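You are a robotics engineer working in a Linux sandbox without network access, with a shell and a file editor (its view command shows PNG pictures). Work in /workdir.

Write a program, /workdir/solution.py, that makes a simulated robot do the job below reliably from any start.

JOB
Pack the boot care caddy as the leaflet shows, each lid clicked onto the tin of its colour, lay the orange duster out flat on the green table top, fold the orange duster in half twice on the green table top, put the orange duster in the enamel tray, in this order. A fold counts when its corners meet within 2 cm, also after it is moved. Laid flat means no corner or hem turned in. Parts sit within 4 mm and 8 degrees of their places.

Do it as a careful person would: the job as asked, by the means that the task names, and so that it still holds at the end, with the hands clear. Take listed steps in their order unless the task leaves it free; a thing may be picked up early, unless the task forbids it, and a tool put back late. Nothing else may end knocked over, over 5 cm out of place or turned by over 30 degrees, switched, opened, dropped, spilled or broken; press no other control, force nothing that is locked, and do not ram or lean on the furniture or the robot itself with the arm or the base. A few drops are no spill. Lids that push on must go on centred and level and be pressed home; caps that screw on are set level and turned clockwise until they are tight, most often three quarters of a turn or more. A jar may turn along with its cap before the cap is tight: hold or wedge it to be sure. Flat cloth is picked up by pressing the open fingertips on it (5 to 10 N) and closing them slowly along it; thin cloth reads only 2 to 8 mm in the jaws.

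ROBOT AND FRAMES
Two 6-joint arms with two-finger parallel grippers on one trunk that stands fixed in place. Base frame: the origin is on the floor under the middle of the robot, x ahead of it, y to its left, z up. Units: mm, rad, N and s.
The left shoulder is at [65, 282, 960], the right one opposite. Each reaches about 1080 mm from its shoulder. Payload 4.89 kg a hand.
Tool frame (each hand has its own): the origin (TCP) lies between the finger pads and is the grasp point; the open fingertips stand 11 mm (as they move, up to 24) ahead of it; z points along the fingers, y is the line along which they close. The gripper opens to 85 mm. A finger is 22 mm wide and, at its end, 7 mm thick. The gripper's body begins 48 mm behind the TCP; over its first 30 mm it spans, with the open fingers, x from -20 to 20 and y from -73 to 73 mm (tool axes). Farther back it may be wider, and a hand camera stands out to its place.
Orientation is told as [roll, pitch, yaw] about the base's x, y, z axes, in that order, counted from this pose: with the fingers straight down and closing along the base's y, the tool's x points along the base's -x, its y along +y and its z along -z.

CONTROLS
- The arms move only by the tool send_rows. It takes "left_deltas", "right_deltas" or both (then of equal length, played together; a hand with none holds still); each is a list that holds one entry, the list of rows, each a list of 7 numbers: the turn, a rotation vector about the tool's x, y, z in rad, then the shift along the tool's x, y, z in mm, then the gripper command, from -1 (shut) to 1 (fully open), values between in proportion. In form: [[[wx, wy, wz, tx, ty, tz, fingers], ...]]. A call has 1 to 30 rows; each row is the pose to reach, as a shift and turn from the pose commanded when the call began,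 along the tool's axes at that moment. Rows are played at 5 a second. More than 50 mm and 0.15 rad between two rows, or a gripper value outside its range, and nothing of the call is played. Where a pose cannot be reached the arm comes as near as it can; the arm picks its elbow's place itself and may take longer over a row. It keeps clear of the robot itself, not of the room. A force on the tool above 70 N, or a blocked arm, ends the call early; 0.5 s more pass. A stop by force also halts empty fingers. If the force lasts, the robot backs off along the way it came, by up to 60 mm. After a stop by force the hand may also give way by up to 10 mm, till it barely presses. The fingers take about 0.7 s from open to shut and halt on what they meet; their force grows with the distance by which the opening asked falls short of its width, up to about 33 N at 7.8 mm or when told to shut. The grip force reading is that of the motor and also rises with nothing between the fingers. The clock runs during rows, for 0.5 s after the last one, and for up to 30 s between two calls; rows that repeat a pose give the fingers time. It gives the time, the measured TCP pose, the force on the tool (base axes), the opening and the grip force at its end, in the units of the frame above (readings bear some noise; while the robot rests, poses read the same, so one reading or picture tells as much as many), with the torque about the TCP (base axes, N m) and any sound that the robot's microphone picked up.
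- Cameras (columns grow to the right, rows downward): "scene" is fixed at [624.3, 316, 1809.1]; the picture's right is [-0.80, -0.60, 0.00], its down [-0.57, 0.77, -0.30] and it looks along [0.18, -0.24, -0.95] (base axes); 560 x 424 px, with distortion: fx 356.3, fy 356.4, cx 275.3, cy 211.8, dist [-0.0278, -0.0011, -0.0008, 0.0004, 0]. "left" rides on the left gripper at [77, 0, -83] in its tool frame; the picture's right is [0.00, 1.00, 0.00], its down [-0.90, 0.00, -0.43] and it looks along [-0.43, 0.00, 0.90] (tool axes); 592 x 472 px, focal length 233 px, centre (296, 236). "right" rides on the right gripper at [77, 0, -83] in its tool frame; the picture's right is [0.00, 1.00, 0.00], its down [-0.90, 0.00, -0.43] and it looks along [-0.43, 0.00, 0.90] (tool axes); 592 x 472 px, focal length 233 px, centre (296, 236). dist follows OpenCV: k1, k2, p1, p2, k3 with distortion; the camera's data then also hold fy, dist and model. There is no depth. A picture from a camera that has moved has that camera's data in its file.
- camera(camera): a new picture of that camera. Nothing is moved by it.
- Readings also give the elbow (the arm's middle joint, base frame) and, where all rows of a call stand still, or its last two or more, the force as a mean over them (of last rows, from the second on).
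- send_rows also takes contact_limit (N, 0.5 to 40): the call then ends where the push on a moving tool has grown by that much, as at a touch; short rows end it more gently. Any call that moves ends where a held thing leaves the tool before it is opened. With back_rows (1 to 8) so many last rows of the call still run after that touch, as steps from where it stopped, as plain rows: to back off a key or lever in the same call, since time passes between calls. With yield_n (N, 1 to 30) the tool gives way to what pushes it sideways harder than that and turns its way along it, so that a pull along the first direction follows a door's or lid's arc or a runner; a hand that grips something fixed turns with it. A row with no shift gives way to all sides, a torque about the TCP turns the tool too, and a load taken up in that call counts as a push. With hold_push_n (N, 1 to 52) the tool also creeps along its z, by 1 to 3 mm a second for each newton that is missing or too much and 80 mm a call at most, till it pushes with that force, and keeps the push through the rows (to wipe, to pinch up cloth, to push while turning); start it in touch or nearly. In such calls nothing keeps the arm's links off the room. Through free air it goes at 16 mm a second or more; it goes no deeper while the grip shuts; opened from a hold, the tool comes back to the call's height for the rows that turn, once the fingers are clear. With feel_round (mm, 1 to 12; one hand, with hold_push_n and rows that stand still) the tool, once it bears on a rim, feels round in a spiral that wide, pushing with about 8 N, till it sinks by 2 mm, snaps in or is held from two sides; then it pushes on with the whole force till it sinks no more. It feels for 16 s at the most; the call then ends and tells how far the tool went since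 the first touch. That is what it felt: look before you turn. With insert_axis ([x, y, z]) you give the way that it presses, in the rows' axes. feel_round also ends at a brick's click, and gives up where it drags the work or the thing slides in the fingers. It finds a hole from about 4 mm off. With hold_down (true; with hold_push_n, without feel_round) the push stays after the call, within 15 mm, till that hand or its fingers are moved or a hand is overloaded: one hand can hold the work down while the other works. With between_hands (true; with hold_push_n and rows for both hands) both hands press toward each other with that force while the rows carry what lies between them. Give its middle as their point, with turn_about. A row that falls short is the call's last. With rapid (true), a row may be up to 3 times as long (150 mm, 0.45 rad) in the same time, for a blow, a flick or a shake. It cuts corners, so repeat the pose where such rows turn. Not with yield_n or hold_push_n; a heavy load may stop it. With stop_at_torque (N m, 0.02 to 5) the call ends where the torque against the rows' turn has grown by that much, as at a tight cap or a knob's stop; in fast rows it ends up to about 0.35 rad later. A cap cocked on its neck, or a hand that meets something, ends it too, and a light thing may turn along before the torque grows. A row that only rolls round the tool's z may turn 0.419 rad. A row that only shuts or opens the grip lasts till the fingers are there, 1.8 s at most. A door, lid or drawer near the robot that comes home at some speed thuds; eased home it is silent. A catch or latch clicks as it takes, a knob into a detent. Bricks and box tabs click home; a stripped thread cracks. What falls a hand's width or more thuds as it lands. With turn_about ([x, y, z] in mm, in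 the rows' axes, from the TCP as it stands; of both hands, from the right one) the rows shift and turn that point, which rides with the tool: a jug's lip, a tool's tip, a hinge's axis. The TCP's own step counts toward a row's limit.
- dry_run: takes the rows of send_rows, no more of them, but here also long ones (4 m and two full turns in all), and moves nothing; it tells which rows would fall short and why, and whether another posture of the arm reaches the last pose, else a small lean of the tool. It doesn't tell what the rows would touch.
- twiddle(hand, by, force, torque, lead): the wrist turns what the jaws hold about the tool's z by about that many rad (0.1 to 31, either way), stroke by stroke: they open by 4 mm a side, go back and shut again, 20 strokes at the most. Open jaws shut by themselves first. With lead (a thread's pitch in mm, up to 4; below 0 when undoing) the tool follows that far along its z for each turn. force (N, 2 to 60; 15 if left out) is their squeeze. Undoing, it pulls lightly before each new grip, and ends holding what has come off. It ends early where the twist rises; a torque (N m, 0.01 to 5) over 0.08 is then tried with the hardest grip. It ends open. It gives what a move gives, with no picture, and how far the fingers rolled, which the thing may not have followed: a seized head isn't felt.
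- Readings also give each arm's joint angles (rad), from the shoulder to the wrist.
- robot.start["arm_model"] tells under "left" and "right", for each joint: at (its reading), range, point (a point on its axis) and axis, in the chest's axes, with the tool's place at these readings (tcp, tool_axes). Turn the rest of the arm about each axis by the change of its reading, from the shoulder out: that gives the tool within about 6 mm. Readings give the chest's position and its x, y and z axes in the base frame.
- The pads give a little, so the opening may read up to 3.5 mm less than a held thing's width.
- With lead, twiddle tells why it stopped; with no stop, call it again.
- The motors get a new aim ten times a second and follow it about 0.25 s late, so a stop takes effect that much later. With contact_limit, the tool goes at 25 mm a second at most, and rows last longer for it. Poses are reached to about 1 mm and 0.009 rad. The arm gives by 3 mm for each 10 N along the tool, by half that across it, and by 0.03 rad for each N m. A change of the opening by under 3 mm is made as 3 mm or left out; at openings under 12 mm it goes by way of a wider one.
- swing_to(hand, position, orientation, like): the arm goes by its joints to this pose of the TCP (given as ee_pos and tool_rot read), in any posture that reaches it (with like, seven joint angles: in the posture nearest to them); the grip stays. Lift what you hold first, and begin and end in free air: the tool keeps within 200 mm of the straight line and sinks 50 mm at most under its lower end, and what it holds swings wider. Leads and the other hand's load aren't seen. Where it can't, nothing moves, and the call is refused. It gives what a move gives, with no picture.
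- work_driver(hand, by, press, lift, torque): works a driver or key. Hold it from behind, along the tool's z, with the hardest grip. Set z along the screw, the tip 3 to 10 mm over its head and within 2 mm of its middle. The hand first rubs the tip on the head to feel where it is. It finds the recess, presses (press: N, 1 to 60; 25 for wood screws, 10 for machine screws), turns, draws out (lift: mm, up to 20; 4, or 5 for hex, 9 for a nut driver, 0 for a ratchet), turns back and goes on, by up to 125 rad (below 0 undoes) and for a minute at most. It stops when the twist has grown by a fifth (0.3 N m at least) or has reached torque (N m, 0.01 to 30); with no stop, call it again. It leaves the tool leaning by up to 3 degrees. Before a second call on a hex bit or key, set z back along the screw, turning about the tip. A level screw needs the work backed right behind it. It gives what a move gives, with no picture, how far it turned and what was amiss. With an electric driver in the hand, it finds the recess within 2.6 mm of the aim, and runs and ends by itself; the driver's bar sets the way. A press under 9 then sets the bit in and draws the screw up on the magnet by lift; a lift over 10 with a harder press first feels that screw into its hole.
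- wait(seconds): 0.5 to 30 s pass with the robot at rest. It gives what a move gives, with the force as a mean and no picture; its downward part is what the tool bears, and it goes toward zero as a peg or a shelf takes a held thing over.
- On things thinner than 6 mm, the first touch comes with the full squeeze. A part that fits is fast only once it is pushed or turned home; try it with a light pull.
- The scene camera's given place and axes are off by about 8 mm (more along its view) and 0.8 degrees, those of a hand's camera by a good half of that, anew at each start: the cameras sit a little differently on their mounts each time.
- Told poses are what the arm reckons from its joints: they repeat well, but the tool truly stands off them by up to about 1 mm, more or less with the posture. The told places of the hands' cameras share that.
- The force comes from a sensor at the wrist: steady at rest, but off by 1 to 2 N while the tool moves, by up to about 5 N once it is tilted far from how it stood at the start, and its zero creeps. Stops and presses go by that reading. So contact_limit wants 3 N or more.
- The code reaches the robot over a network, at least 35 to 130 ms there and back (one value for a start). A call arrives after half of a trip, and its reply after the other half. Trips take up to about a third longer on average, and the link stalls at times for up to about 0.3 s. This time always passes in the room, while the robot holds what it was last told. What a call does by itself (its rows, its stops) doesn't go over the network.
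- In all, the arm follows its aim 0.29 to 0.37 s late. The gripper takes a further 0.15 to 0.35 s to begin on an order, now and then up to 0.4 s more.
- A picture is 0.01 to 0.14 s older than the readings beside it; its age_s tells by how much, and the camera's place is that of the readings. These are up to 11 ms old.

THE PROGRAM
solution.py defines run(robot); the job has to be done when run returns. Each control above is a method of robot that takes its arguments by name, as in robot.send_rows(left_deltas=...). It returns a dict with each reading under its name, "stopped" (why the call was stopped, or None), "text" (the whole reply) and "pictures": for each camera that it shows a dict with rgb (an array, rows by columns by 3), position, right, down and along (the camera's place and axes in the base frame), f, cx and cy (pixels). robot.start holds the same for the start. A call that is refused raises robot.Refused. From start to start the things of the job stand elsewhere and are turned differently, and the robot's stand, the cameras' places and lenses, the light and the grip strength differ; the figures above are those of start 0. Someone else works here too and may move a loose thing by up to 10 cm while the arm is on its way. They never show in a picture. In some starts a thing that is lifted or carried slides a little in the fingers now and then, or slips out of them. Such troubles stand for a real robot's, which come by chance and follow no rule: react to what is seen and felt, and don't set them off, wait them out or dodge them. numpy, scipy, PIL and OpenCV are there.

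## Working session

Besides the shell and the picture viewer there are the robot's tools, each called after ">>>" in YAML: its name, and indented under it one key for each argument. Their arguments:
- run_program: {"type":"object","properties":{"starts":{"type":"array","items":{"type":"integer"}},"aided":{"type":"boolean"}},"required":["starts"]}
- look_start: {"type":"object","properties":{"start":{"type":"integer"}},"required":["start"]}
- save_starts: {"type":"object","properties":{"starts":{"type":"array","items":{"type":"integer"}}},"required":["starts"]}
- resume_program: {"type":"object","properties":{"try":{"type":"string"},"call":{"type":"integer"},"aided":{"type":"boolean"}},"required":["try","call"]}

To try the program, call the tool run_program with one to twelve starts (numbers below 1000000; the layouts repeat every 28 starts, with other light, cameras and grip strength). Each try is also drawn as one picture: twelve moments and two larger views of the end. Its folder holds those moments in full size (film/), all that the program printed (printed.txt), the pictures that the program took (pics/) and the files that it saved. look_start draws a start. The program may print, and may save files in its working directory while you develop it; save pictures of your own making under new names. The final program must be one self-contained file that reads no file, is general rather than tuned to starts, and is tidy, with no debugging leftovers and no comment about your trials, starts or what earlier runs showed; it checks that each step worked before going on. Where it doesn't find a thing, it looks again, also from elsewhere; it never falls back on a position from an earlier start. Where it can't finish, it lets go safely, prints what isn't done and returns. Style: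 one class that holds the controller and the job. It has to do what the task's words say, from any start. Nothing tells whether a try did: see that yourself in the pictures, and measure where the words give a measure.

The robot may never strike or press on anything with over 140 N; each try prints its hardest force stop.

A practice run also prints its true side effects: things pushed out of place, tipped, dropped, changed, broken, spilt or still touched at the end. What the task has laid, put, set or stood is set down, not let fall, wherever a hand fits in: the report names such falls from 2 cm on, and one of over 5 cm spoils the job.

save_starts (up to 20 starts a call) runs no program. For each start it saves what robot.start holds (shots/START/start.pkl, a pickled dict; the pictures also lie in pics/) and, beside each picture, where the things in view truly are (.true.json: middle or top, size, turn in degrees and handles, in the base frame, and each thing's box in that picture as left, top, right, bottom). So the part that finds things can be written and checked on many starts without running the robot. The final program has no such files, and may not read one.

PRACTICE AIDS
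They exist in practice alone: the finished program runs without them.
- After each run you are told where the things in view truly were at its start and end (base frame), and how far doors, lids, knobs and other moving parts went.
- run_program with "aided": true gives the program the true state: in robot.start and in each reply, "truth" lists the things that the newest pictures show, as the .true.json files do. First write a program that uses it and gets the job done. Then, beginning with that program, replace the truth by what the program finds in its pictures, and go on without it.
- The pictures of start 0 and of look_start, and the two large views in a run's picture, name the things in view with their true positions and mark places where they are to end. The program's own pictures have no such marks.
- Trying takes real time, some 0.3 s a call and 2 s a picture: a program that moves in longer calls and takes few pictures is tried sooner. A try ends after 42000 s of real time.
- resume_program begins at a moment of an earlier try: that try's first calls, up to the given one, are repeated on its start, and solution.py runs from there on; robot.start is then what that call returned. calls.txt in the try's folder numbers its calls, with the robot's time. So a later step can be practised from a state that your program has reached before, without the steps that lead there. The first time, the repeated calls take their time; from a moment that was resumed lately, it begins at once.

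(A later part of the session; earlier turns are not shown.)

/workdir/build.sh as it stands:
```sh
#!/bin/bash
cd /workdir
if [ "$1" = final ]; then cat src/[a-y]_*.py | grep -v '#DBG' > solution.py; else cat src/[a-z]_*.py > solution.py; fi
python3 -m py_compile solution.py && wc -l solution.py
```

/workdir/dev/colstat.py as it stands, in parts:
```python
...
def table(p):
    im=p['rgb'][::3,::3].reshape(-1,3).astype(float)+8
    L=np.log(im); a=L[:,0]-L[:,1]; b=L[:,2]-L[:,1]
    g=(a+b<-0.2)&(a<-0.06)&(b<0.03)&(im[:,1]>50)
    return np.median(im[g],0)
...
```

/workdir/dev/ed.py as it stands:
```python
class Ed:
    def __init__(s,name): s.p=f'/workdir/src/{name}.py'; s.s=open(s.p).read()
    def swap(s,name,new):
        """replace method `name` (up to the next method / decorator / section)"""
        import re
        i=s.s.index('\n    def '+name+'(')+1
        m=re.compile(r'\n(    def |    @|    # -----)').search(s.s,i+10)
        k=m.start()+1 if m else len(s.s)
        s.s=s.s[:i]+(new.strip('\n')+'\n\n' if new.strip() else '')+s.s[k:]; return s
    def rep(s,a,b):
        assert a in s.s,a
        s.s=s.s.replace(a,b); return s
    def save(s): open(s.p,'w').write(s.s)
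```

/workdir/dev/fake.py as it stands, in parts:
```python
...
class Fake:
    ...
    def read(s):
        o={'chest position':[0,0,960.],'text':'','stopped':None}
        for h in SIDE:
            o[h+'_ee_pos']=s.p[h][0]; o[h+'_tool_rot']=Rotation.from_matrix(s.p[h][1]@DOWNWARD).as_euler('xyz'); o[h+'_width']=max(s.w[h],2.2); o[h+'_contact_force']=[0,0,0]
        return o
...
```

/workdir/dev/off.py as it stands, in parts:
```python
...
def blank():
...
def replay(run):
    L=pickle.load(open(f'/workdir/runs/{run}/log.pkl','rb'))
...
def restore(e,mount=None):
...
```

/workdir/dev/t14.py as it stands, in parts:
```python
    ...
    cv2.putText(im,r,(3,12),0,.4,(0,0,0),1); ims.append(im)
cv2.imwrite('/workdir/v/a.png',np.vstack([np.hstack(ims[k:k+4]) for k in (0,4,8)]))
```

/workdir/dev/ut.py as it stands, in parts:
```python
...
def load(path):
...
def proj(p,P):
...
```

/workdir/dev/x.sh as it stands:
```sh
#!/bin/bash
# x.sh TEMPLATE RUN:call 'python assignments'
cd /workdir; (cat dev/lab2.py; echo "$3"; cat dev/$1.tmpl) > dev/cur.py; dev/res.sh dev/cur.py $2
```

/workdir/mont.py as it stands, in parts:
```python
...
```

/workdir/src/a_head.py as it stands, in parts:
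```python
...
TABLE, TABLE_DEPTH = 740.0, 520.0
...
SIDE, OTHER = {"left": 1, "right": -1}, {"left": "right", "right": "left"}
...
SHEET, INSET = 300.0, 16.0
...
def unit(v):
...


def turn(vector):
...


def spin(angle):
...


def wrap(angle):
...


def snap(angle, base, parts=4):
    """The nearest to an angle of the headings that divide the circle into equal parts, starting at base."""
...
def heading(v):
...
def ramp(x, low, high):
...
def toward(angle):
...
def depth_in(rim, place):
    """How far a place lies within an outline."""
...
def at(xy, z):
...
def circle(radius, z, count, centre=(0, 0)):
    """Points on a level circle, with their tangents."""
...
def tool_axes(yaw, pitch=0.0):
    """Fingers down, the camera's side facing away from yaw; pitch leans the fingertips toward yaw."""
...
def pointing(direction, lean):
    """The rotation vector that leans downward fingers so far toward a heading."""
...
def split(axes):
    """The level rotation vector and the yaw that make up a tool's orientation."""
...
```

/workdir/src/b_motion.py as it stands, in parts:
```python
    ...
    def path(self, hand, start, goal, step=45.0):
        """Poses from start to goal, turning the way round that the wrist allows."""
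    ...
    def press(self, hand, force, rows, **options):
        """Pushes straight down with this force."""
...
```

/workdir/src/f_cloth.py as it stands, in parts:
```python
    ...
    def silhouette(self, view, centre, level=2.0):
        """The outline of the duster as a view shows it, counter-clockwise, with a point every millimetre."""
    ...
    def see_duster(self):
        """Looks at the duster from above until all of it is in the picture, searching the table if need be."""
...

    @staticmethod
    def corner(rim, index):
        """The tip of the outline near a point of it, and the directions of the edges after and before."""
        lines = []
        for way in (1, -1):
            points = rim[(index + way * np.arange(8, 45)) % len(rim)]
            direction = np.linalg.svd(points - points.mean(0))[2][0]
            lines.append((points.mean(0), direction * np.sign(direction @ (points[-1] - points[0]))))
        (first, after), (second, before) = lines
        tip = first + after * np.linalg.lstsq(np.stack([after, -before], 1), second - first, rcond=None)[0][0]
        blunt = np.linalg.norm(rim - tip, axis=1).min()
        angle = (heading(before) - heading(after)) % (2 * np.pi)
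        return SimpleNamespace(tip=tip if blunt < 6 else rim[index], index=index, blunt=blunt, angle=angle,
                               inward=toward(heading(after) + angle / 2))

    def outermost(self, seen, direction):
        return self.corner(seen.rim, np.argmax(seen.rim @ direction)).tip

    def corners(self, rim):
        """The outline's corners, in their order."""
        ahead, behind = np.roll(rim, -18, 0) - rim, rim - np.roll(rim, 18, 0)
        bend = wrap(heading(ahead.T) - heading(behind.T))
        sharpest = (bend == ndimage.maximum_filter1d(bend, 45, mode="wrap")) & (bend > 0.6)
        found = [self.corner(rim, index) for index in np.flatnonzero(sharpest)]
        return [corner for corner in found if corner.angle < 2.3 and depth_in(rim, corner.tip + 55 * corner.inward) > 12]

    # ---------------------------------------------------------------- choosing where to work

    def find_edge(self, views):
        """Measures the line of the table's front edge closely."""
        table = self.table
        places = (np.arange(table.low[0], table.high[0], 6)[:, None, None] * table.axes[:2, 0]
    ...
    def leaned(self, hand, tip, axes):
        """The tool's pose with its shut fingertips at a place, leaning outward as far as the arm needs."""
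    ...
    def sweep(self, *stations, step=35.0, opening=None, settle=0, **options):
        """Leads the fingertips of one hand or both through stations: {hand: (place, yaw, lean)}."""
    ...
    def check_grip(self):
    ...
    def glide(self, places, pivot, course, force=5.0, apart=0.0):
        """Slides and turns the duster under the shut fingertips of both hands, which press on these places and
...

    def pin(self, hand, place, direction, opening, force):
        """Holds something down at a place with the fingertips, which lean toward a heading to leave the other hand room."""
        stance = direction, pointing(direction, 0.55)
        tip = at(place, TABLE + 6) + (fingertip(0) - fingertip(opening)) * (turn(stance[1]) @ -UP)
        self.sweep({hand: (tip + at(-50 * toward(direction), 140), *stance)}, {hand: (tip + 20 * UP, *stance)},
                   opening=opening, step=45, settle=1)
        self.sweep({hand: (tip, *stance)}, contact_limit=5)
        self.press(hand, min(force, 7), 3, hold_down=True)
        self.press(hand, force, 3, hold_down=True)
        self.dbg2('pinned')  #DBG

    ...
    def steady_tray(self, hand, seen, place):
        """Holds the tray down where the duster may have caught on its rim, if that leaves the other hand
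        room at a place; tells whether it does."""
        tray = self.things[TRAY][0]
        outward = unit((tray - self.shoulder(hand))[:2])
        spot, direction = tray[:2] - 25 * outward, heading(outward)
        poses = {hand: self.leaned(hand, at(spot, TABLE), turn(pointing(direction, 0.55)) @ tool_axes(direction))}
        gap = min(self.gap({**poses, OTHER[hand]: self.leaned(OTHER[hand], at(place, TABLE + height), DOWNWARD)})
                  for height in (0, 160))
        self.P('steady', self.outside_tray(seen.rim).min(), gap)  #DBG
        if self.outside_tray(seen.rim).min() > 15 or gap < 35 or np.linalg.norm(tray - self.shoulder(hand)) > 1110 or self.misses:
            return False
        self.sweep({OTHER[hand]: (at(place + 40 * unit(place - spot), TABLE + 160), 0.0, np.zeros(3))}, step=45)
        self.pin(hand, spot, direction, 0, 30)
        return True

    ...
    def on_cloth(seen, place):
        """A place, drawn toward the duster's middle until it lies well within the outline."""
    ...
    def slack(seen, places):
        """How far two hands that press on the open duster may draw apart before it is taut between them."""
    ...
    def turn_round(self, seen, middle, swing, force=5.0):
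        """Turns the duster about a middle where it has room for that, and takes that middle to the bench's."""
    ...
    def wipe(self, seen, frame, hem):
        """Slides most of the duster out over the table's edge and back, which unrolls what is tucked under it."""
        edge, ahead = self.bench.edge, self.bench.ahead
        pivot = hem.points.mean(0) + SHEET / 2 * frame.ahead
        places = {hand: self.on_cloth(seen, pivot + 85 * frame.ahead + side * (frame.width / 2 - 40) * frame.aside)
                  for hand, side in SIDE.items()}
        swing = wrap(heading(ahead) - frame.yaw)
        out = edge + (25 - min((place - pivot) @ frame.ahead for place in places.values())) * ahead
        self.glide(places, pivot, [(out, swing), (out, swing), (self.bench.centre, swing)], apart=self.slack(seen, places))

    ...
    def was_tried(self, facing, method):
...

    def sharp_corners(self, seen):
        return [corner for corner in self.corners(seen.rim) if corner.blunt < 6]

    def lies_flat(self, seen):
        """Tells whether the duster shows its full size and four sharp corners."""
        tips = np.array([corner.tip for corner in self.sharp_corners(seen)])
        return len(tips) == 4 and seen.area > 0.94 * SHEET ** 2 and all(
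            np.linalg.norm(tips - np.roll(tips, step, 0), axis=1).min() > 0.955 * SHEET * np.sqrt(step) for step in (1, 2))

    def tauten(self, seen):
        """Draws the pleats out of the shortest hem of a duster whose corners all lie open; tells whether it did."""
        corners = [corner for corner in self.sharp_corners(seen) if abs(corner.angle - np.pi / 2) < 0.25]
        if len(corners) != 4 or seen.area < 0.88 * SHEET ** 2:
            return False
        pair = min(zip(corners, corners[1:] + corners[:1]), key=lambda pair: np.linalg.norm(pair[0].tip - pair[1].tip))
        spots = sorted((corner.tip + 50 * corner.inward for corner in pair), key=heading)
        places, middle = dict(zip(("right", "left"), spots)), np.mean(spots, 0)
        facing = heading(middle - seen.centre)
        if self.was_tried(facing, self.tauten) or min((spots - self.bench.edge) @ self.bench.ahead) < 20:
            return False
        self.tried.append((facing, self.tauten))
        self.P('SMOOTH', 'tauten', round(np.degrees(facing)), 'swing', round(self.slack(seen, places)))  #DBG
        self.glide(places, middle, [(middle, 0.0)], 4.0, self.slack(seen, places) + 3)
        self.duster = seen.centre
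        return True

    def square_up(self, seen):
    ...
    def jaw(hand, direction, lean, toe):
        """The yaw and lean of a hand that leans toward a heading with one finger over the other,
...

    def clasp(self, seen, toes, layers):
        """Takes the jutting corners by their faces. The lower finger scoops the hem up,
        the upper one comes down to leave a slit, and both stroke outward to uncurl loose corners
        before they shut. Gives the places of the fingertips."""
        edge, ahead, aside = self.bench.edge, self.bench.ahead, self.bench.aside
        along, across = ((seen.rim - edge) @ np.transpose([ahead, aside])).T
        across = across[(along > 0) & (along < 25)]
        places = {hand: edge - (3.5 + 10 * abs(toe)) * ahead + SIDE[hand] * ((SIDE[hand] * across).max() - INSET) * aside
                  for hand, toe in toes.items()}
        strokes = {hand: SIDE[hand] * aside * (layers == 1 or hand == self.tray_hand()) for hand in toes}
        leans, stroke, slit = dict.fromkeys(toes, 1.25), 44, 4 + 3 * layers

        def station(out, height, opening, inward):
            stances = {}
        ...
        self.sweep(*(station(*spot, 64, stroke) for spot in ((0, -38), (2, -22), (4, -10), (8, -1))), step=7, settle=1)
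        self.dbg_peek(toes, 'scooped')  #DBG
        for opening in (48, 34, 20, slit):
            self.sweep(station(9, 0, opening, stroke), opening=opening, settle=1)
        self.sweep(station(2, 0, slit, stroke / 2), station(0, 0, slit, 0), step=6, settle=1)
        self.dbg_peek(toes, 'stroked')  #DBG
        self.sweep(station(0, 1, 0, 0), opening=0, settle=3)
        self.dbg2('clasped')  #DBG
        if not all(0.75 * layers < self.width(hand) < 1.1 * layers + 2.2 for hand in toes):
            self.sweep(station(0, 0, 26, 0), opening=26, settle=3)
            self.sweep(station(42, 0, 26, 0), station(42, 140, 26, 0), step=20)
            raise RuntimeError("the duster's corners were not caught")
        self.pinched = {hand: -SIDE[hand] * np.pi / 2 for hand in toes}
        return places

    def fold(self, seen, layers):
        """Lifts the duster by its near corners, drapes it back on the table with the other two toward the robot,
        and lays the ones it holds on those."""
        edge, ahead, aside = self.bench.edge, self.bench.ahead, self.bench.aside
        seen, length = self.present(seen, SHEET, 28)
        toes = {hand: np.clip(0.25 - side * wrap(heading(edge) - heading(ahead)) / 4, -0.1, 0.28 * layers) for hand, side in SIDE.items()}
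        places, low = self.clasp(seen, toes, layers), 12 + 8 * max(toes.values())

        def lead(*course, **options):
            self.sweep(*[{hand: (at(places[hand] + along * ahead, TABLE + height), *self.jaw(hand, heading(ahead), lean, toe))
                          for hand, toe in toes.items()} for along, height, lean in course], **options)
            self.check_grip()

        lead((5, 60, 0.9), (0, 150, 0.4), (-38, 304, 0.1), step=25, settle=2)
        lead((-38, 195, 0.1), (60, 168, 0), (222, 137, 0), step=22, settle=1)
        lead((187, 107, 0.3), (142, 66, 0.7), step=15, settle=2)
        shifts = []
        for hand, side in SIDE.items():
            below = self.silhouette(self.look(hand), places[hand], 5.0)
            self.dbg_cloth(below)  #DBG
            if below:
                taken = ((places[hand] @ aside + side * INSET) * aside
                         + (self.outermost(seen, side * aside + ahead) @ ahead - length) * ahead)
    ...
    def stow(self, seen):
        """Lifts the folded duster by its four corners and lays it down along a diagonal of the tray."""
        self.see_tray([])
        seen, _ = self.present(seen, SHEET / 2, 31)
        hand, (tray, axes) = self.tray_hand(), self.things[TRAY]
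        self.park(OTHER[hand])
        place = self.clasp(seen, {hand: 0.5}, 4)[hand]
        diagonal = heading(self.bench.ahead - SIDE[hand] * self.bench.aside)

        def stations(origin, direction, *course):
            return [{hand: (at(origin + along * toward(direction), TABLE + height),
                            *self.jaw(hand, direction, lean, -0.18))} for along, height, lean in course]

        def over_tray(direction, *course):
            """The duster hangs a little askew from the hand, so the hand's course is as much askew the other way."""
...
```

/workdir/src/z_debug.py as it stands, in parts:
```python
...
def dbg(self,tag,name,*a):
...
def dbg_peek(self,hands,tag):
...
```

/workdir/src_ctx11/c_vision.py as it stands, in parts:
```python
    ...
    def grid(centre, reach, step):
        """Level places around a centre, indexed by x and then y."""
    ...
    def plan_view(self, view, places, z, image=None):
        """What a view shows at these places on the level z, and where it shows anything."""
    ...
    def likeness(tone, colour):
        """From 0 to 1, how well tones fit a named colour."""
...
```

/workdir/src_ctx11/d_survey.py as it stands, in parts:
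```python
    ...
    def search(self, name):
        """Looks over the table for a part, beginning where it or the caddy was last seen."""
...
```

```bash
cd /workdir; cat dev/off.py; cat dev/t20.py | head -30
```

```text
import sys,json,pickle,glob,time,numpy as np,cv2
sys.path.insert(0,'/workdir/dev'); sys.path.insert(0,'/workdir')
from ut import load
from mont import mont
np.set_printoptions(precision=2,suppress=True,linewidth=200)
src=''.join(open(f).read() for f in sorted(glob.glob('/workdir/src/[a-y]_*.py')))
exec(compile(src,'sol','exec'),globals())
NAMES={'boot care caddy':'wooden caddy','black polish tin':'black tin','red polish tin':'red tin','green polish tin':'green tin','black tin lid':'black lid','red tin lid':'red lid','green tin lid':'green lid','black shoe brush':'black brush','yellow shoe brush':'yellow brush','leather oil bottle':'oil bottle'}
def truth(s):
    T={}
    for c in ['scene','left','right']:
        for t in json.load(open(f'/workdir/shots/{s}/pics/000_{c}.true.json'))['things']: T[NAMES.get(t['name'],t['name'])]=t
    return T
CAM=np.array([[0,1,0],[-0.9024,0,-0.4309],[-0.4309,0,0.9024]]).T
def blank():
    j=Job.__new__(Job); j.table_colour={}; j.mount={}; j.things={}; j.table=None; j.calibrated=set(); j.dbg_hand=lambda *a:None; j.dbg_caddy=lambda *a:None; j.packed=[]; j.packer='left'; j.state={'chest position':[0,0,960.]}; return j
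def getview(j,path,width=85):
    p=load(path); cam=path[:-4].split('_')[-1]
    A=np.array([p['right'],p['down'],p['along']]).T; R=A@CAM.T; pos=p['position']-R@LENS
    j.pose=lambda h:(pos,R); j.width=lambda h:width
    return j.prepare(cam,p)
def draw(j,view,fits,scale=1,mask=True):
    im=np.ascontiguousarray(np.asarray(view.lens['rgb'])[:,:,::-1]); im=cv2.resize(im,None,fx=scale,fy=scale,interpolation=cv2.INTER_CUBIC)
    if mask:
        cs,_=cv2.findContours(cv2.resize((view.free<.5).astype(np.uint8),None,fx=scale,fy=scale),cv2.RETR_LIST,cv2.CHAIN_APPROX_SIMPLE); cv2.drawContours(im,cs,-1,(255,0,255),1)
    for n,f in fits.items():
        if f is None: continue
        px=(j.project(view,f.pose[0]+f.local@f.pose[1].T)+.5)*scale-.5
        for q in px: cv2.circle(im,tuple(np.round(q*16).astype(int)),8,(255,255,0),-1,cv2.LINE_AA,4)
        cv2.putText(im,f'{n} {f.support:.2f}',tuple((px.mean(0)+[-30,-15*scale]).astype(int)),0,.4,(0,0,255),1)
    return im
def replay(run):
    L=pickle.load(open(f'/workdir/runs/{run}/log.pkl','rb'))
    fs=[f for f in sorted(glob.glob(f'/workdir/runs/{run}/pics/*.png'),key=lambda f:int(f.split('/')[-1].split('_')[0])) if not f.split('/')[-1].startswith('000_')]
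    assert len(fs)>=len(L),(len(fs),len(L))
    for e,f in zip(L,fs): e['file']=f
    return {e['call']:e for e in L}
def restore(e,mount=None):
    j=blank(); j.mount=dict(mount or e['mount']); j.things=dict(e['things']); j.calibrated=set(j.mount); j.packed=list(e['packed']); j.table=e['table']; j.table_colour=dict(e['colour'])
    j.pose=lambda h:e['hands'][h][:2]; j.width=lambda h:e['hands'][h][2]
    return j,j.prepare(e['camera'],load(e['file']))
def tpose(t,n):
    return np.array(t['centre'])-UP*SIZE[shape_of(n)][2]/2,spin(np.radians(t['yaw']))
exec(open('/workdir/dev/off.py').read())
run='047_start196'
L=pickle.load(open(f'/workdir/runs/{run}/log.pkl','rb'))
fs=sorted(glob.glob(f'/workdir/runs/{run}/pics/*.png'))
for e,f in zip(L,fs[-len(L):]):
    e['file']=f
    if e['call']!=12: continue
    j,v=restore(e); T=v.tone[::-1,::-1]
    for n,(x,y) in dict(top=(760,170),shade=(715,290),shade2=(750,265),tip2=(787,255),crack=(722,340),leg=(520,320),leg2=(592,310),leg3=(940,235),floor=(850,380),floor2=(650,400)).items():
        print(n,T[int(y*472/441),int((x-441)*592/553)])
    o=(j.likeness(T,'orange')>.5)
    print(np.percentile(T[o][:,2],[1,5,10,20,30,40,50,70,90]))
```

```bash
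cd /workdir; cat > dev/t41.py <<'P'
exec(open('/workdir/dev/off.py').read())
import re
out=[]
for d in sorted(glob.glob('/workdir/runs/05[5-9]*/dbg.txt')+glob.glob('/workdir/runs/06*/dbg.txt')+glob.glob('/workdir/runs/07[01]*/dbg.txt')):
    run=d.split('/')[-2]
    try: R=replay(run)
    except Exception as e: continue
    for l in open(d):
        m=re.search(r'^\s*(\d+) .*CLOTH area (\d+) centre \[(.*?)\] cut False open (\S+) top (\S+) (\[\[.*\]\])',l)
        if not m or int(m[2])<50000: continue
        e=R[int(m[1])]
        if e['camera']=='scene' or e['hands'][e['camera']][2]<80 or e['extra'].get('pinched'): continue
        j,v=restore(e); s=j.silhouette(v,np.array(m[3].split(),float))
        if s: out.append(dict(run=run,call=int(m[1]),rim=s.rim,area=s.area,centre=s.centre,open=float(m[4]),top=float(m[5])-740,true=np.array(eval(m[6]),float),bench=e['extra']['bench']))
pickle.dump(out,open('/workdir/dev/sil.pkl','wb')); print(len(out))
P
time python3 dev/t41.py
cat > dev/t42.py <<'P'
exec(open('/workdir/dev/off.py').read())
np.set_printoptions(precision=0)
def outline_quad(j,seen):
    frame=j.frame(seen); lines=[]
    for facing in frame.yaw+np.arange(4)*np.pi/2:
        out,along=((seen.rim-frame.centre)@spin(facing)[:2,:2]).T
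        d,p=cv2.fitLine(np.float32(seen.rim[(out>abs(along))&(abs(along)<115)]),cv2.DIST_L1,0,.01,.001).reshape(2,2)
        n=toward(heading(d)+np.pi/2); lines.append((*n,n@p))
    lines=np.array(lines)
    return np.array([np.linalg.solve(lines[[k-1,k],:2],lines[[k-1,k],2]) for k in range(4)])
rows=[]
for s in pickle.load(open('/workdir/dev/sil.pkl','rb')):
    if s['area']<.92*9e4: continue
    j=blank(); j.bench=s['bench']; seen=SimpleNamespace(**s)
    if ((seen.rim-j.bench.edge)@j.bench.ahead).min()<-8: continue
    q=outline_quad(j,seen); bl=np.array([-depth_in(seen.rim,p) for p in q]); lack=max(depth_in(q,p) for p in seen.rim[::3])
    T=s['true']; td=np.array([np.linalg.norm(T[:,:2]-p,axis=1).min() for p in q]); k=bl.argmax(); t=T[np.linalg.norm(T[:,:2]-q[k],axis=1).argmin()]
    rows.append((bl.max(),f"{s['run'][:3]}_{s['run'][9:]}:{s['call']} A{s['area']/900:.1f} o{s['open']} top{s['top']:.0f} bl{bl.max():.0f} td{td[k]:.0f}/z{t[2]-740:.0f} lack{lack:.0f} side{np.linalg.norm(q-np.roll(q,1,0),axis=1).min():.0f} {'F' if j.lies_flat(seen) else '-'}"))
rows.sort(); print(len(rows),sum(r[0]<7 for r in rows))
print(' | '.join(r[1] for r in rows if r[0]<7 and (r[1][-1]=='-' or int(r[1].split('top')[1].split()[0])>13)))
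print('\n'.join(r[1] for r in rows if 9.5<=r[0]<30))
P
python3 dev/t42.py
```

```text
156
69 12
068_251:272 A95.2 o0.97 top14 bl6 td4/z1 lack7 side284 - | 068_251:293 A95.7 o0.97 top17 bl6 td5/z2 lack5 side284 - | 068_251:335 A96.6 o1.0 top12 bl6 td6/z1 lack4 side288 - | 068_251:282 A94.4 o0.98 top20 bl6 td6/z1 lack62 side280 - | 068_251:261 A94.2 o0.97 top11 bl7 td4/z1 lack6 side278 - | 071_255:290 A96.8 o0.99 top14 bl7 td7/z1 lack5 side293 F | 068_251:324 A94.8 o0.98 top10 bl7 td6/z1 lack4 side285 -
068_251:314 A93.8 o0.97 top14 bl10 td8/z1 lack6 side271 -
068_243:303 A95.3 o0.97 top13 bl10 td9/z4 lack12 side281 -
070_225:2 A96.9 o0.98 top13 bl10 td7/z1 lack6 side293 F
068_235:351 A96.8 o0.99 top8 bl10 td8/z1 lack7 side292 -
071_264:274 A97.1 o0.99 top8 bl10 td7/z1 lack7 side295 F
071_266:363 A97.1 o1.0 top11 bl10 td14/z9 lack9 side291 -
071_262:241 A97.0 o1.0 top11 bl10 td9/z7 lack6 side291 F
068_243:456 A95.5 o0.97 top10 bl10 td7/z1 lack6 side292 -
068_225:240 A96.7 o0.98 top13 bl10 td7/z1 lack7 side293 -
071_272:440 A97.0 o1.0 top12 bl10 td8/z1 lack7 side293 -
071_272:451 A97.4 o0.99 top11 bl11 td8/z1 lack7 side295 -
071_272:430 A97.4 o0.99 top12 bl11 td8/z1 lack10 side294 -
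068_240:393 A94.5 o0.98 top16 bl11 td21/z1 lack10 side287 -
071_266:394 A97.7 o1.0 top11 bl11 td13/z9 lack8 side295 -
071_265:428 A96.4 o0.98 top11 bl11 td9/z1 lack9 side291 -
071_265:418 A97.5 o0.98 top10 bl11 td9/z1 lack8 side292 -
071_272:461 A96.8 o0.99 top12 bl11 td9/z1 lack9 side291 -
071_266:384 A97.5 o1.0 top11 bl11 td14/z9 lack8 side294 -
071_272:492 A97.8 o0.98 top11 bl12 td9/z1 lack10 side294 -
071_265:439 A97.6 o0.98 top11 bl12 td9/z1 lack8 side292 F
071_272:472 A97.9 o0.98 top10 bl12 td10/z1 lack9 side294 -
071_266:436 A96.4 o0.98 top11 bl12 td16/z9 lack10 side294 -
068_243:431 A95.3 o0.97 top11 bl12 td8/z1 lack8 side292 -
068_235:340 A95.7 o0.98 top13 bl12 td10/z1 lack9 side289 -
071_266:373 A96.6 o0.97 top11 bl12 td15/z9 lack9 side291 -
068_243:403 A93.0 o0.94 top22 bl13 td10/z1 lack8 side270 -
071_260:233 A97.1 o0.99 top9 bl13 td9/z1 lack9 side292 F
071_265:405 A96.0 o0.97 top9 bl13 td12/z1 lack10 side292 -
071_272:388 A93.4 o0.95 top18 bl14 td13/z2 lack12 side290 -
068_240:426 A95.7 o0.98 top15 bl15 td20/z1 lack11 side289 -
068_243:266 A93.1 o0.94 top18 bl15 td23/z1 lack12 side277 -
068_240:443 A96.1 o1.0 top8 bl17 td25/z1 lack11 side292 -
068_240:457 A95.4 o0.98 top9 bl17 td24/z1 lack12 side289 -
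068_235:330 A95.5 o0.98 top16 bl19 td16/z1 lack24 side292 -
068_240:379 A94.7 o0.97 top14 bl21 td38/z1 lack17 side287 -
real	0m8.845s
user	0m8.180s
sys	0m1.217s
```

```bash
cd /workdir; cat > dev/t43.py <<'P'
exec(open('/workdir/dev/t42.py').read().split('rows=[]')[0])
S={f"{s['run'][:3]}_{s['run'][9:]}:{s['call']}":s for s in pickle.load(open('/workdir/dev/sil.pkl','rb'))}
ims=[]
for k in sys.argv[1:]:
    s=S[k]; e=replay(s['run'])[s['call']]; j,v=restore(e); j.bench=s['bench']; seen=SimpleNamespace(**s)
    q=outline_quad(j,seen); bl=np.array([-depth_in(seen.rim,p) for p in q]); c=q[bl.argmax()]; c0=c; c=c+22*unit(seen.centre-c)
    pl=j.grid(c,40,1/3); im=np.ascontiguousarray(j.plan_view(v,pl,TABLE+2,np.asarray(v.lens['rgb']))[0][::-1,::-1,::-1])
    px=lambda p:(int(120-3*(p[1]-c[1])),int(120-3*(p[0]-c[0])))
    for p in seen.rim[::2]: cv2.circle(im,px(p),0,(255,255,0),-1)
    cv2.polylines(im,[np.array([px(p) for p in q])],True,(0,0,255))
    for p in s['true']: cv2.circle(im,px(p),3,(255,0,0),1)
    ims.append(cv2.putText(im,k,(2,12),0,.45,(0,0,0),1))
cv2.imwrite('/workdir/v/a.png',np.vstack([np.hstack(ims[i:i+6]) for i in range(0,len(ims),6)]))
P
python3 dev/t43.py 068_240:393 068_240:426 068_240:443 068_240:457 068_243:266 068_240:379 071_272:388 071_260:233 071_265:405 071_266:436 071_272:472 071_265:439
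```

```text
(no output)
```

View /workdir/v/a.png

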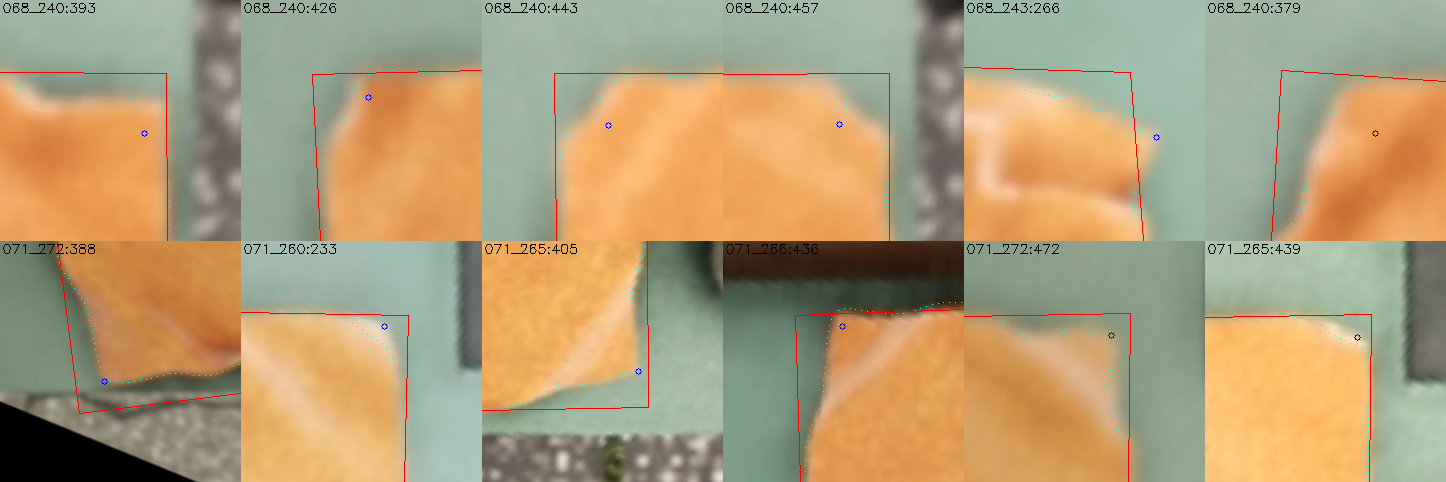

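```bash
cd /workdir; cat > dev/t44.py <<'P'
exec(open('/workdir/dev/off.py').read())
S={f"{s['run'][:3]}_{s['run'][9:]}:{s['call']}":s for s in pickle.load(open('/workdir/dev/sil.pkl','rb'))}
for k in "071_260:233 071_265:439 071_265:418 071_272:451 068_243:431 068_225:240 071_262:241 068_235:351".split():
    s=S[k]; e=replay(s['run'])[s['call']]; j,v=restore(e)
    T=s['true']; t=T[np.argmin([depth_in(s['rim'],p[:2]) for p in T])]; u=unit(s['centre']-t[:2])
    P=np.array([t[:2]+d*u for d in (-8,-3,0,3,7,25)]); print(k,*j.plan_view(v,P[None],TABLE+2)[0][0])
P
python3 dev/t44.py
```

```text
071_260:233 [0.02 0.   0.01] [ 0.08 -0.   -0.  ] [ 0.17 -0.01  0.08] [ 0.26 -0.04  0.15] [ 0.33 -0.13  0.1 ] [ 0.46 -0.45 -0.07]
071_265:439 [ 0.01 -0.01  0.03] [ 0.07 -0.01  0.02] [ 0.2  -0.03  0.11] [ 0.3  -0.11  0.15] [ 0.4  -0.28  0.06] [ 0.41 -0.39  0.07]
071_265:418 [-0.01 -0.02  0.03] [ 0.04 -0.02  0.02] [ 0.14 -0.03  0.08] [ 0.24 -0.05  0.17] [ 0.33 -0.15  0.15] [ 0.41 -0.39  0.07]
071_272:451 [0.02 0.   0.04] [ 0.08 -0.01  0.03] [ 0.18 -0.02  0.09] [ 0.27 -0.04  0.15] [ 0.36 -0.12  0.15] [ 0.45 -0.39  0.05]
068_243:431 [0.02 0.01 0.05] [ 0.08 -0.01  0.04] [ 0.17 -0.04  0.06] [ 0.27 -0.07  0.11] [ 0.36 -0.14  0.12] [ 0.48 -0.44  0.01]
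068_225:240 [0.02 0.01 0.02] [ 0.07 -0.01  0.  ] [ 0.17 -0.05  0.02] [ 0.29 -0.11  0.08] [ 0.36 -0.19  0.09] [ 0.4  -0.33  0.04]
071_262:241 [-0.01 -0.02 -0.  ] [ 0.03 -0.   -0.  ] [ 0.14 -0.06  0.01] [ 0.3  -0.2   0.07] [ 0.4  -0.34  0.04] [ 0.39 -0.36  0.05]
068_235:351 [0.04 0.02 0.05] [0.07 0.01 0.03] [ 0.16 -0.03  0.05] [ 0.29 -0.1   0.1 ] [ 0.4  -0.21  0.09] [ 0.45 -0.37  0.04]
```

```bash
cd /workdir; python3 - <<'P'
import sys; sys.path.insert(0,'dev')
from ed import Ed
e=Ed('f_cloth')
e.rep('''        """Where a view shows the duster's colour, the caddy apart, and where it shows anything."""
        tone, shown = self.plan_view(view, places, TABLE + level)
        orange = (shown & (self.likeness(tone, "cloth") > 0.5)).astype(np.uint8)
        step = places[1, 0, 0] - places[0, 0, 0]
''','''        """Where a view shows the duster's colour or its pale sheen, the caddy apart, and where it shows anything."""
        tone, shown = self.plan_view(view, places, TABLE + level)
        step, orange = places[1, 0, 0] - places[0, 0, 0], self.likeness(tone, "cloth") > 0.5
        sheen = (self.likeness(tone, "sheen") > 0.5) & (places @ self.table.axes[:2, 1] > self.table.low[1])
        orange = (shown & ndimage.binary_dilation(orange, iterations=int(12 / step), mask=sheen)).astype(np.uint8)
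''')
e.save()
Ed('c_vision').rep('''            "brown": lambda''','''            "sheen": lambda: ramp(red, 0.17, 0.23) * ramp(blue, 0.02, -0.02) * ramp(light, -0.04, 0.02),
            "brown": lambda''').save()
P
python3 dev/t41.py
cat > dev/t45.py <<'P'
exec(open('/workdir/dev/t42.py').read().split('rows=[]')[0])
rows=[]
for s in pickle.load(open('/workdir/dev/sil.pkl','rb')):
    if s['area']<.92*9e4: continue
    j=blank(); j.bench=s['bench']; seen=SimpleNamespace(**s)
    if ((seen.rim-j.bench.edge)@j.bench.ahead).min()<-8: continue
    f=j.frame(seen); ch=[]; tips=[]
    for a in f.yaw+np.arange(1,8,2)*np.pi/4:
        out,al=((seen.rim-f.centre)@spin(a)[:2,:2]).T
        ch.append(np.ptp(al[out>out.max()-5])); tips.append(seen.rim[out.argmax()])
    tips=np.array(tips); side=np.linalg.norm(tips-np.roll(tips,1,0),axis=1).min(); dg=np.linalg.norm(tips-np.roll(tips,2,0),axis=1).min()
    q=outline_quad(j,seen); bl=np.array([-depth_in(seen.rim,p) for p in q]); off=np.array([np.linalg.norm(tips-p,axis=1).min() for p in q])
    T=s['true']; td=np.array([np.linalg.norm(T[:,:2]-p,axis=1).min() for p in q])
    rows.append((max(ch),f"{s['run'][:3]}_{s['run'][9:]}:{s['call']} A{s['area']/900:.1f} o{s['open']} top{s['top']:.0f} ch{max(ch):.0f} bl{bl.max():.0f} off{off.max():.0f} td{td.max():.0f} side{side:.0f} dg{dg:.0f} {'F' if j.lies_flat(seen) else '-'}",td.max(),side,s['area']))
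rows.sort(); 
print('\n'.join(r[1] for r in rows if r[0]>21 or r[2]>13.5 or r[3]<284 or r[4]<.955*9e4)); print(len(rows))
P
python3 dev/t45.py
```

```text
156
068_251:293 A96.4 o0.97 top17 ch15 bl6 off7 td7 side276 dg408 -
068_251:261 A94.8 o0.97 top11 ch15 bl7 off7 td6 side278 dg402 -
068_235:330 A95.8 o0.98 top16 ch15 bl18 off18 td17 side277 dg395 -
068_251:282 A95.7 o0.98 top20 ch15 bl6 off6 td9 side275 dg406 -
071_266:436 A96.5 o0.98 top11 ch15 bl12 off13 td16 side277 dg402 -
071_266:384 A97.6 o1.0 top11 ch15 bl11 off11 td13 side284 dg403 -
068_251:272 A95.9 o0.97 top14 ch15 bl6 off6 td6 side277 dg406 -
068_243:278 A94.9 o0.97 top14 ch15 bl9 off9 td10 side274 dg399 -
071_266:363 A97.3 o1.0 top11 ch16 bl10 off10 td15 side286 dg408 F
071_266:373 A96.7 o0.97 top11 ch16 bl12 off12 td15 side286 dg400 -
068_251:335 A97.1 o1.0 top12 ch16 bl6 off6 td6 side283 dg408 -
068_251:324 A95.4 o0.98 top10 ch16 bl6 off7 td7 side280 dg403 -
068_229:343 A93.7 o0.96 top17 ch16 bl8 off8 td10 side265 dg395 -
071_258:295 A96.0 o0.98 top11 ch16 bl5 off5 td6 side282 dg402 F
068_243:293 A96.7 o0.97 top12 ch17 bl8 off8 td10 side281 dg405 -
068_243:353 A95.9 o0.97 top14 ch17 bl9 off9 td8 side275 dg404 -
068_251:314 A94.5 o0.97 top14 ch17 bl10 off10 td10 side263 dg397 -
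068_251:303 A93.6 o0.96 top16 ch17 bl9 off9 td9 side261 dg392 -
071_272:419 A95.7 o0.98 top10 ch17 bl8 off8 td7 side284 dg399 -
068_235:340 A95.9 o0.98 top13 ch17 bl11 off12 td10 side284 dg399 -
068_243:366 A95.9 o0.97 top15 ch17 bl8 off8 td7 side275 dg404 -
068_243:389 A95.4 o0.97 top12 ch17 bl9 off9 td9 side279 dg401 -
068_243:316 A96.6 o0.98 top12 ch18 bl8 off8 td8 side273 dg407 -
068_243:341 A96.8 o1.0 top14 ch18 bl9 off9 td7 side277 dg408 -
068_243:303 A95.7 o0.97 top13 ch18 bl9 off9 td9 side274 dg403 -
068_243:403 A93.4 o0.94 top22 ch18 bl12 off12 td12 side258 dg398 -
068_243:328 A96.8 o0.98 top12 ch18 bl7 off7 td7 side277 dg405 -
071_264:284 A96.1 o0.98 top8 ch19 bl8 off9 td9 side281 dg402 -
071_272:409 A97.2 o0.99 top10 ch19 bl8 off8 td8 side283 dg403 -
071_272:461 A97.2 o0.99 top12 ch20 bl10 off10 td10 side280 dg402 -
071_265:393 A96.5 o0.99 top9 ch20 bl15 off15 td13 side280 dg397 -
071_272:388 A93.9 o0.95 top18 ch21 bl14 off14 td22 side274 dg391 -
071_260:233 A97.5 o0.99 top9 ch22 bl11 off11 td10 side287 dg406 F
068_243:266 A93.4 o0.94 top18 ch22 bl16 off22 td25 side251 dg387 -
071_262:241 A97.3 o1.0 top11 ch23 bl9 off9 td10 side284 dg404 F
071_260:222 A92.1 o0.95 top22 ch23 bl28 off29 td46 side258 dg377 -
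068_240:410 A96.1 o0.99 top10 ch23 bl8 off8 td7 side285 dg402 -
068_240:474 A96.9 o1.0 top8 ch23 bl6 off7 td5 side285 dg405 -
071_265:439 A97.9 o0.98 top11 ch24 bl9 off10 td9 side284 dg403 F
068_240:379 A95.0 o0.97 top14 ch24 bl21 off22 td38 side268 dg387 -
071_265:405 A96.2 o0.97 top9 ch25 bl13 off13 td12 side278 dg396 -
071_265:418 A97.7 o0.98 top10 ch26 bl11 off11 td9 side284 dg403 -
071_265:428 A96.7 o0.98 top11 ch26 bl9 off11 td9 side285 dg402 F
068_240:393 A94.8 o0.98 top16 ch26 bl10 off12 td21 side276 dg390 -
068_240:426 A96.1 o0.98 top15 ch27 bl15 off16 td21 side280 dg399 -
068_240:457 A95.6 o0.98 top9 ch37 bl16 off18 td24 side272 dg395 -
068_240:443 A96.5 o1.0 top8 ch37 bl17 off18 td26 side276 dg397 -
071_269:327 A94.5 o0.98 top10 ch79 bl34 off45 td63 side242 dg378 -
071_269:317 A94.7 o0.96 top11 ch82 bl36 off46 td67 side241 dg377 -
70
```

```bash
cd /workdir; cp -r src src_ctx12; python3 - <<'P'
import sys; sys.path.insert(0,'dev')
from ed import Ed
e=Ed('f_cloth')
e.swap('hem','''
    @staticmethod
    def tips(seen, yaw):
        """The outermost points along the diagonals of a duster that lies square to a heading, counter-clockwise
        from the one to the right of that heading, and whether the outline is pointed there."""
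        tips, pointed = [], []
        for angle in yaw + np.arange(-1, 6, 2) * np.pi / 4:
            out, beside = (seen.rim @ spin(angle)[:2, :2]).T
            tips.append(seen.rim[out.argmax()])
            pointed.append(np.ptp(beside[out > out.max() - 5]) < 31)
        return np.array(tips), pointed

    def hem(self, seen, facing):
        """The side of the duster that faces this way: its ends, whether it lies open from corner to corner, how much
        it lacks, where the duster's middle would be without that lack, and how likely it is turned over on top."""
        axes = spin(facing)[:2, :2]
        low, high = np.percentile(seen.rim @ axes, (7, 93), axis=0)
        points = np.linspace((low[0] + SHEET, low[1]), (low[0] + SHEET, high[1]), 25) @ axes.T
        lack = np.array([max(-depth_in(seen.rim, point), 0) for point in points])
        places = self.grid(seen.centre, 200, 2)
        out, along = np.moveaxis(places @ axes, -1, 0)
        depth = np.interp(along, (points @ axes)[:, 1], lack)
        inside = cv2.fillPoly(np.zeros(out.shape, np.uint8), [((seen.rim - places[0, 0])[:, ::-1] / 2).astype(np.int32)], 1)
        band = ndimage.binary_erosion(inside, iterations=5) & (depth > 0.3 * lack.max()) & (low[0] + SHEET - out < 2 * depth + 25)
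        shading = ndimage.gaussian_gradient_magnitude(self.plan_view(seen.view, places, TABLE + 2)[0][..., 2], 0.7) / 2
        tips, pointed = self.tips(seen, facing)
        length = np.linalg.norm(tips[0] - tips[1])
        return SimpleNamespace(facing=facing, ends=tips[:2], length=length, open=all(pointed[:2]) and length > 0.9 * SHEET,
                               flaw=np.ptp(lack) + lack.mean(), middle=points.mean(0) - SHEET / 2 * toward(facing),
                               on_top=ramp(np.percentile(np.append(shading[band], 0), 96), 0.025, 0.05))
''')
e.rep("        pivot = hem.points.mean(0) + SHEET / 2 * frame.ahead\n","").rep("edge, ahead = self.bench.edge, self.bench.ahead\n        places = {hand: self.on_cloth(seen, pivot","edge, ahead, pivot = self.bench.edge, self.bench.ahead, hem.middle\n        places = {hand: self.on_cloth(seen, pivot")
e.swap('comb','''
    def turn_over(self, seen, frame, hem):
        """Lets the duster hang out from the ends of its near side and drags it back over the table's edge,
        upside down, which unrolls what was turned over on top."""
        bench, row, middle = self.bench, hem.ends[0] - hem.ends[1], hem.ends.mean(0)
        places = {hand: self.on_cloth(seen, middle + 60 * frame.ahead + side * 0.37 * row) for hand, side in SIDE.items()}
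        self.glide(places, middle, [(bench.edge - 26 * bench.ahead, wrap(heading(bench.aside) - heading(row)))],
                   apart=self.slack(seen, places) * hem.open)
        self.duster = bench.centre - 40 * bench.ahead
        places, toes = self.raise_hem(self.see_duster(), 1, 6)
        self.lead(places, toes, (-38, 60, 0.1), (10, 28, 0), (170, 16, 0), (222, 12, -0.35), step=22, settle=1)
        self.dbg_peek(toes, 'flipped')  #DBG
        self.pinched.clear()
        self.lead(places, toes, (224, 12, -0.35), opening=14, settle=3)
        self.lead(places, toes, (248, 14, -0.2), (262, 40, 0), step=9)
        self.lead(places, toes, (240, 140, 0), opening=60)
''')
e.swap('smooth','''
    def remedies(self, seen):
        """The ways of working on the duster's flaws that have not been tried since it last grew:
        their promise, the side to turn to the robot, and the method."""
        hems = [self.hem(seen, facing) for facing in self.frame(seen).yaw + np.arange(4) * np.pi / 2]
        for index, hem in enumerate(hems):
            self.P(' side', round(np.degrees(wrap(hem.facing))), round(hem.flaw, 1), round(hem.on_top, 1), round(hem.length), hem.open)  #DBG
            if hem.flaw > 5 and not self.was_tried(hem.facing, self.wipe):
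                yield hem.flaw * (1 - 0.4 * hem.on_top) * (0.3 if hem.open else 1), hem, self.wipe
            if hem.length > 0.65 * SHEET and sum(method == self.turn_over for _, method in self.tried) < 3:
                flaw = max(share * hems[index - step].flaw * (0.6 + 0.6 * hems[index - step].on_top)
                           for step, share in ((1, 0.7), (2, 1), (3, 0.7)))
                yield flaw * (1 if hem.open else 0.3 * (hem.length / SHEET) ** 4), hem, self.turn_over

    def smooth(self, seen):
        """Applies the most promising remedy; tells whether one was left."""
        near = heading(-self.bench.ahead)
        if seen.area > self.largest + 0.015 * SHEET ** 2:
            self.largest, self.tried = seen.area, self.tried[-1:]
        ways = list(self.remedies(seen))
        if not ways:
            return False
        _, hem, method = max(ways, key=lambda way: way[0] / (1 + 0.3 * abs(wrap(near - way[1].facing))))
        self.tried = [way for way in self.tried if method == self.wipe or way[1] == method] + [(hem.facing, method)]
        for _ in range(3):
            swing = wrap(near - hem.facing)
            self.P('SMOOTH', method.__name__, round(np.degrees(wrap(hem.facing))), 'swing', round(np.degrees(swing)), self.bench.centre - hem.middle)  #DBG
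            if abs(swing) < 0.35 and np.linalg.norm(self.bench.centre - hem.middle) < 90:
                method(seen, self.frame(seen), hem)
                break
            swing = np.clip(swing, -1.7, 1.7)
            self.turn_round(seen, hem.middle if method == self.wipe else self.hem(seen, hem.facing + np.pi).middle, swing)
            seen = self.see_duster()
            if self.lies_flat(seen):
                break
            hem = self.hem(seen, snap(hem.facing + swing, self.frame(seen).yaw))
        return True
''')
e.swap('sharp_corners','')
e.swap('lies_flat','''
    def lies_flat(self, seen):
        """Tells whether the duster shows its full size and four pointed corners."""
        tips, pointed = self.tips(seen, self.frame(seen).yaw)
        side, diagonal = (np.linalg.norm(tips - np.roll(tips, step, 0), axis=1).min() for step in (1, 2))
        return all(pointed) and seen.area > 0.95 * SHEET ** 2 and side > 0.93 * SHEET and diagonal > 1.333 * SHEET
''')
e.swap('tauten','''
    def tauten(self, seen):
        """Draws the pleats out of the shortest hem of a duster whose corners all lie open; tells whether it did."""
        tips, pointed = self.tips(seen, self.frame(seen).yaw)
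        ends = min(zip(tips, np.roll(tips, 1, 0)), key=lambda ends: np.linalg.norm(ends[0] - ends[1]))
        spots = sorted((end + 50 * unit(seen.centre - end) for end in ends), key=heading)
        places, middle = dict(zip(("right", "left"), spots)), np.mean(spots, 0)
        facing = heading(middle - seen.centre)
        if (not all(pointed) or seen.area < 0.93 * SHEET ** 2 or self.was_tried(facing, self.tauten)
                or min((spots - self.bench.edge) @ self.bench.ahead) < 20):
            return False
        self.tried.append((facing, self.tauten))
        self.P('SMOOTH', 'tauten', round(np.degrees(facing)), 'swing', round(self.slack(seen, places)))  #DBG
        self.glide(places, middle, [(middle, 0.0)], 4.0, self.slack(seen, places) + 3)
        self.duster = seen.centre
        return True
''')
e.rep("def clasp(self, seen, toes, layers):","def clasp(self, seen, toes, layers, most):").rep("< 1.1 * layers + 2.2","< 1.1 * most + 2.2").rep("{hand: 0.5}, 4)","{hand: 0.5}, 4, 4)")
e.rep("before they shut. Gives the places of the fingertips.","before they shut\n        on so many layers, or up to a most. Gives the places of the fingertips.")
e.rep('''    def fold(self, seen, layers):''','''    def lead(self, places, toes, *course, **options):
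        """Leads both clasping hands through a course of distances ahead of their places, heights and leans."""
        ahead = self.bench.ahead
        self.sweep(*[{hand: (at(places[hand] + along * ahead, TABLE + height), *self.jaw(hand, heading(ahead), lean, toe))
                      for hand, toe in toes.items()} for along, height, lean in course], **options)
        self.check_grip()

    def raise_hem(self, seen, layers, most):
        """Clasps both jutting corners and lifts them till the duster hangs before the table.
        Gives the places where it clasped, and how far the hands are toed in."""
        askew = wrap(heading(self.bench.edge) - heading(self.bench.ahead))
        toes = {hand: np.clip(0.25 - side * askew / 4, -0.1, 0.28 * layers) for hand, side in SIDE.items()}
        places = self.clasp(seen, toes, layers, most)
        self.lead(places, toes, (5, 60, 0.9), (0, 150, 0.4), (-38, 304, 0.1), step=25, settle=2)
        return places, toes

    def fold(self, seen, layers):''')
i=e.s.index("        toes = {hand: np.clip(0.25 - side * wrap(heading(edge)"); k=e.s.index("        lead((-38, 195, 0.1)")
e.s=e.s[:i]+"        places, toes = self.raise_hem(seen, layers, layers)\n        low = 12 + 8 * max(toes.values())\n"+e.s[k:]
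e.s=e.s.replace("        lead((","        self.lead(places, toes, (")
e.rep('''        edge, ahead, aside = self.bench.edge, self.bench.ahead, self.bench.aside
        seen, length''','''        ahead, aside = self.bench.ahead, self.bench.aside
        seen, length''')
e.rep("def pin(self, hand, place, direction, opening, force):","def pin(self, hand, place, direction):")
e.swap('pin','')
e.rep('''        self.pin(hand, spot, direction, 0, 30)
''','''        self.sweep({hand: (at(spot - 50 * outward, TABLE + 146), *stance)}, {hand: (at(spot, TABLE + 26), *stance)},
                   opening=0, step=45, settle=1)
        self.sweep({hand: (at(spot, TABLE + 6), *stance)}, contact_limit=5)
        for force in (7, 30):
            self.press(hand, force, 3, hold_down=True)
''')
e.rep('''        spot, direction = tray[:2] - 25 * outward, heading(outward)
        poses = {hand: self.leaned(hand, at(spot, TABLE), turn(pointing(direction, 0.55)) @ tool_axes(direction))}
''','''        spot, stance = tray[:2] - 25 * outward, (heading(outward), pointing(heading(outward), 0.55))
        poses = {hand: self.leaned(hand, at(spot, TABLE), turn(stance[1]) @ tool_axes(stance[0]))}
''')
e.save()
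P
./build.sh; grep -n "staticmethod" -A1 src/f_cloth.py | grep def; grep -n '"""Takes the jutting' -A4 src/f_cloth.py; grep -hE "^(256|248|241|211|263|224|327) .*ROUND" runs/071_start{255,258,264,266,272,269,265}/dbg.txt | cut -c1-50;  dev/x.sh x29 "071_start266:211" 'NR=3; BEFORE=0'
```

```text
2238 solution.py
115-    def corner(rim, index):
604-    def tips(seen, yaw):
634-    def on_cloth(seen, place):
639-    def slack(seen, places):
783-    def jaw(hand, direction, lean, toe):
791:        """Takes the jutting corners by their faces. The lower finger scoops the hem up,
792-        the upper one comes down to leave a slit, and both stroke outward to uncurl loose corners
793-        before they shut
794-        on so many layers, or up to a most. Gives the places of the fingertips."""
795-        edge, ahead, aside = self.bench.edge, self.bench.ahead, self.bench.aside
256 t=467 r=1275 ROUND done 0 open 0.59 top 44.0 p
327 t=614 r=1704 ROUND done 2 open 0.51 top 12.0 p
248 t=439 r=1044 ROUND done 0 open 0.65 top 48.0 p
241 t=479 r=1202 ROUND done 0 open 0.61 top 41.0 p
211 t=392 r=827 ROUND done 0 open 0.83 top 26.0 pa
263 t=530 r=1580 ROUND done 0 open 0.75 top 37.0 p
327 t=685 r=2172 ROUND done 0 open 0.58 top 43.0 p
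224 t=420 r=870 ROUND done 0 open 0.86 top 25.0 pa
327 t=632 r=1849 ROUND done 0 open 0.61 top 49.0 p
```

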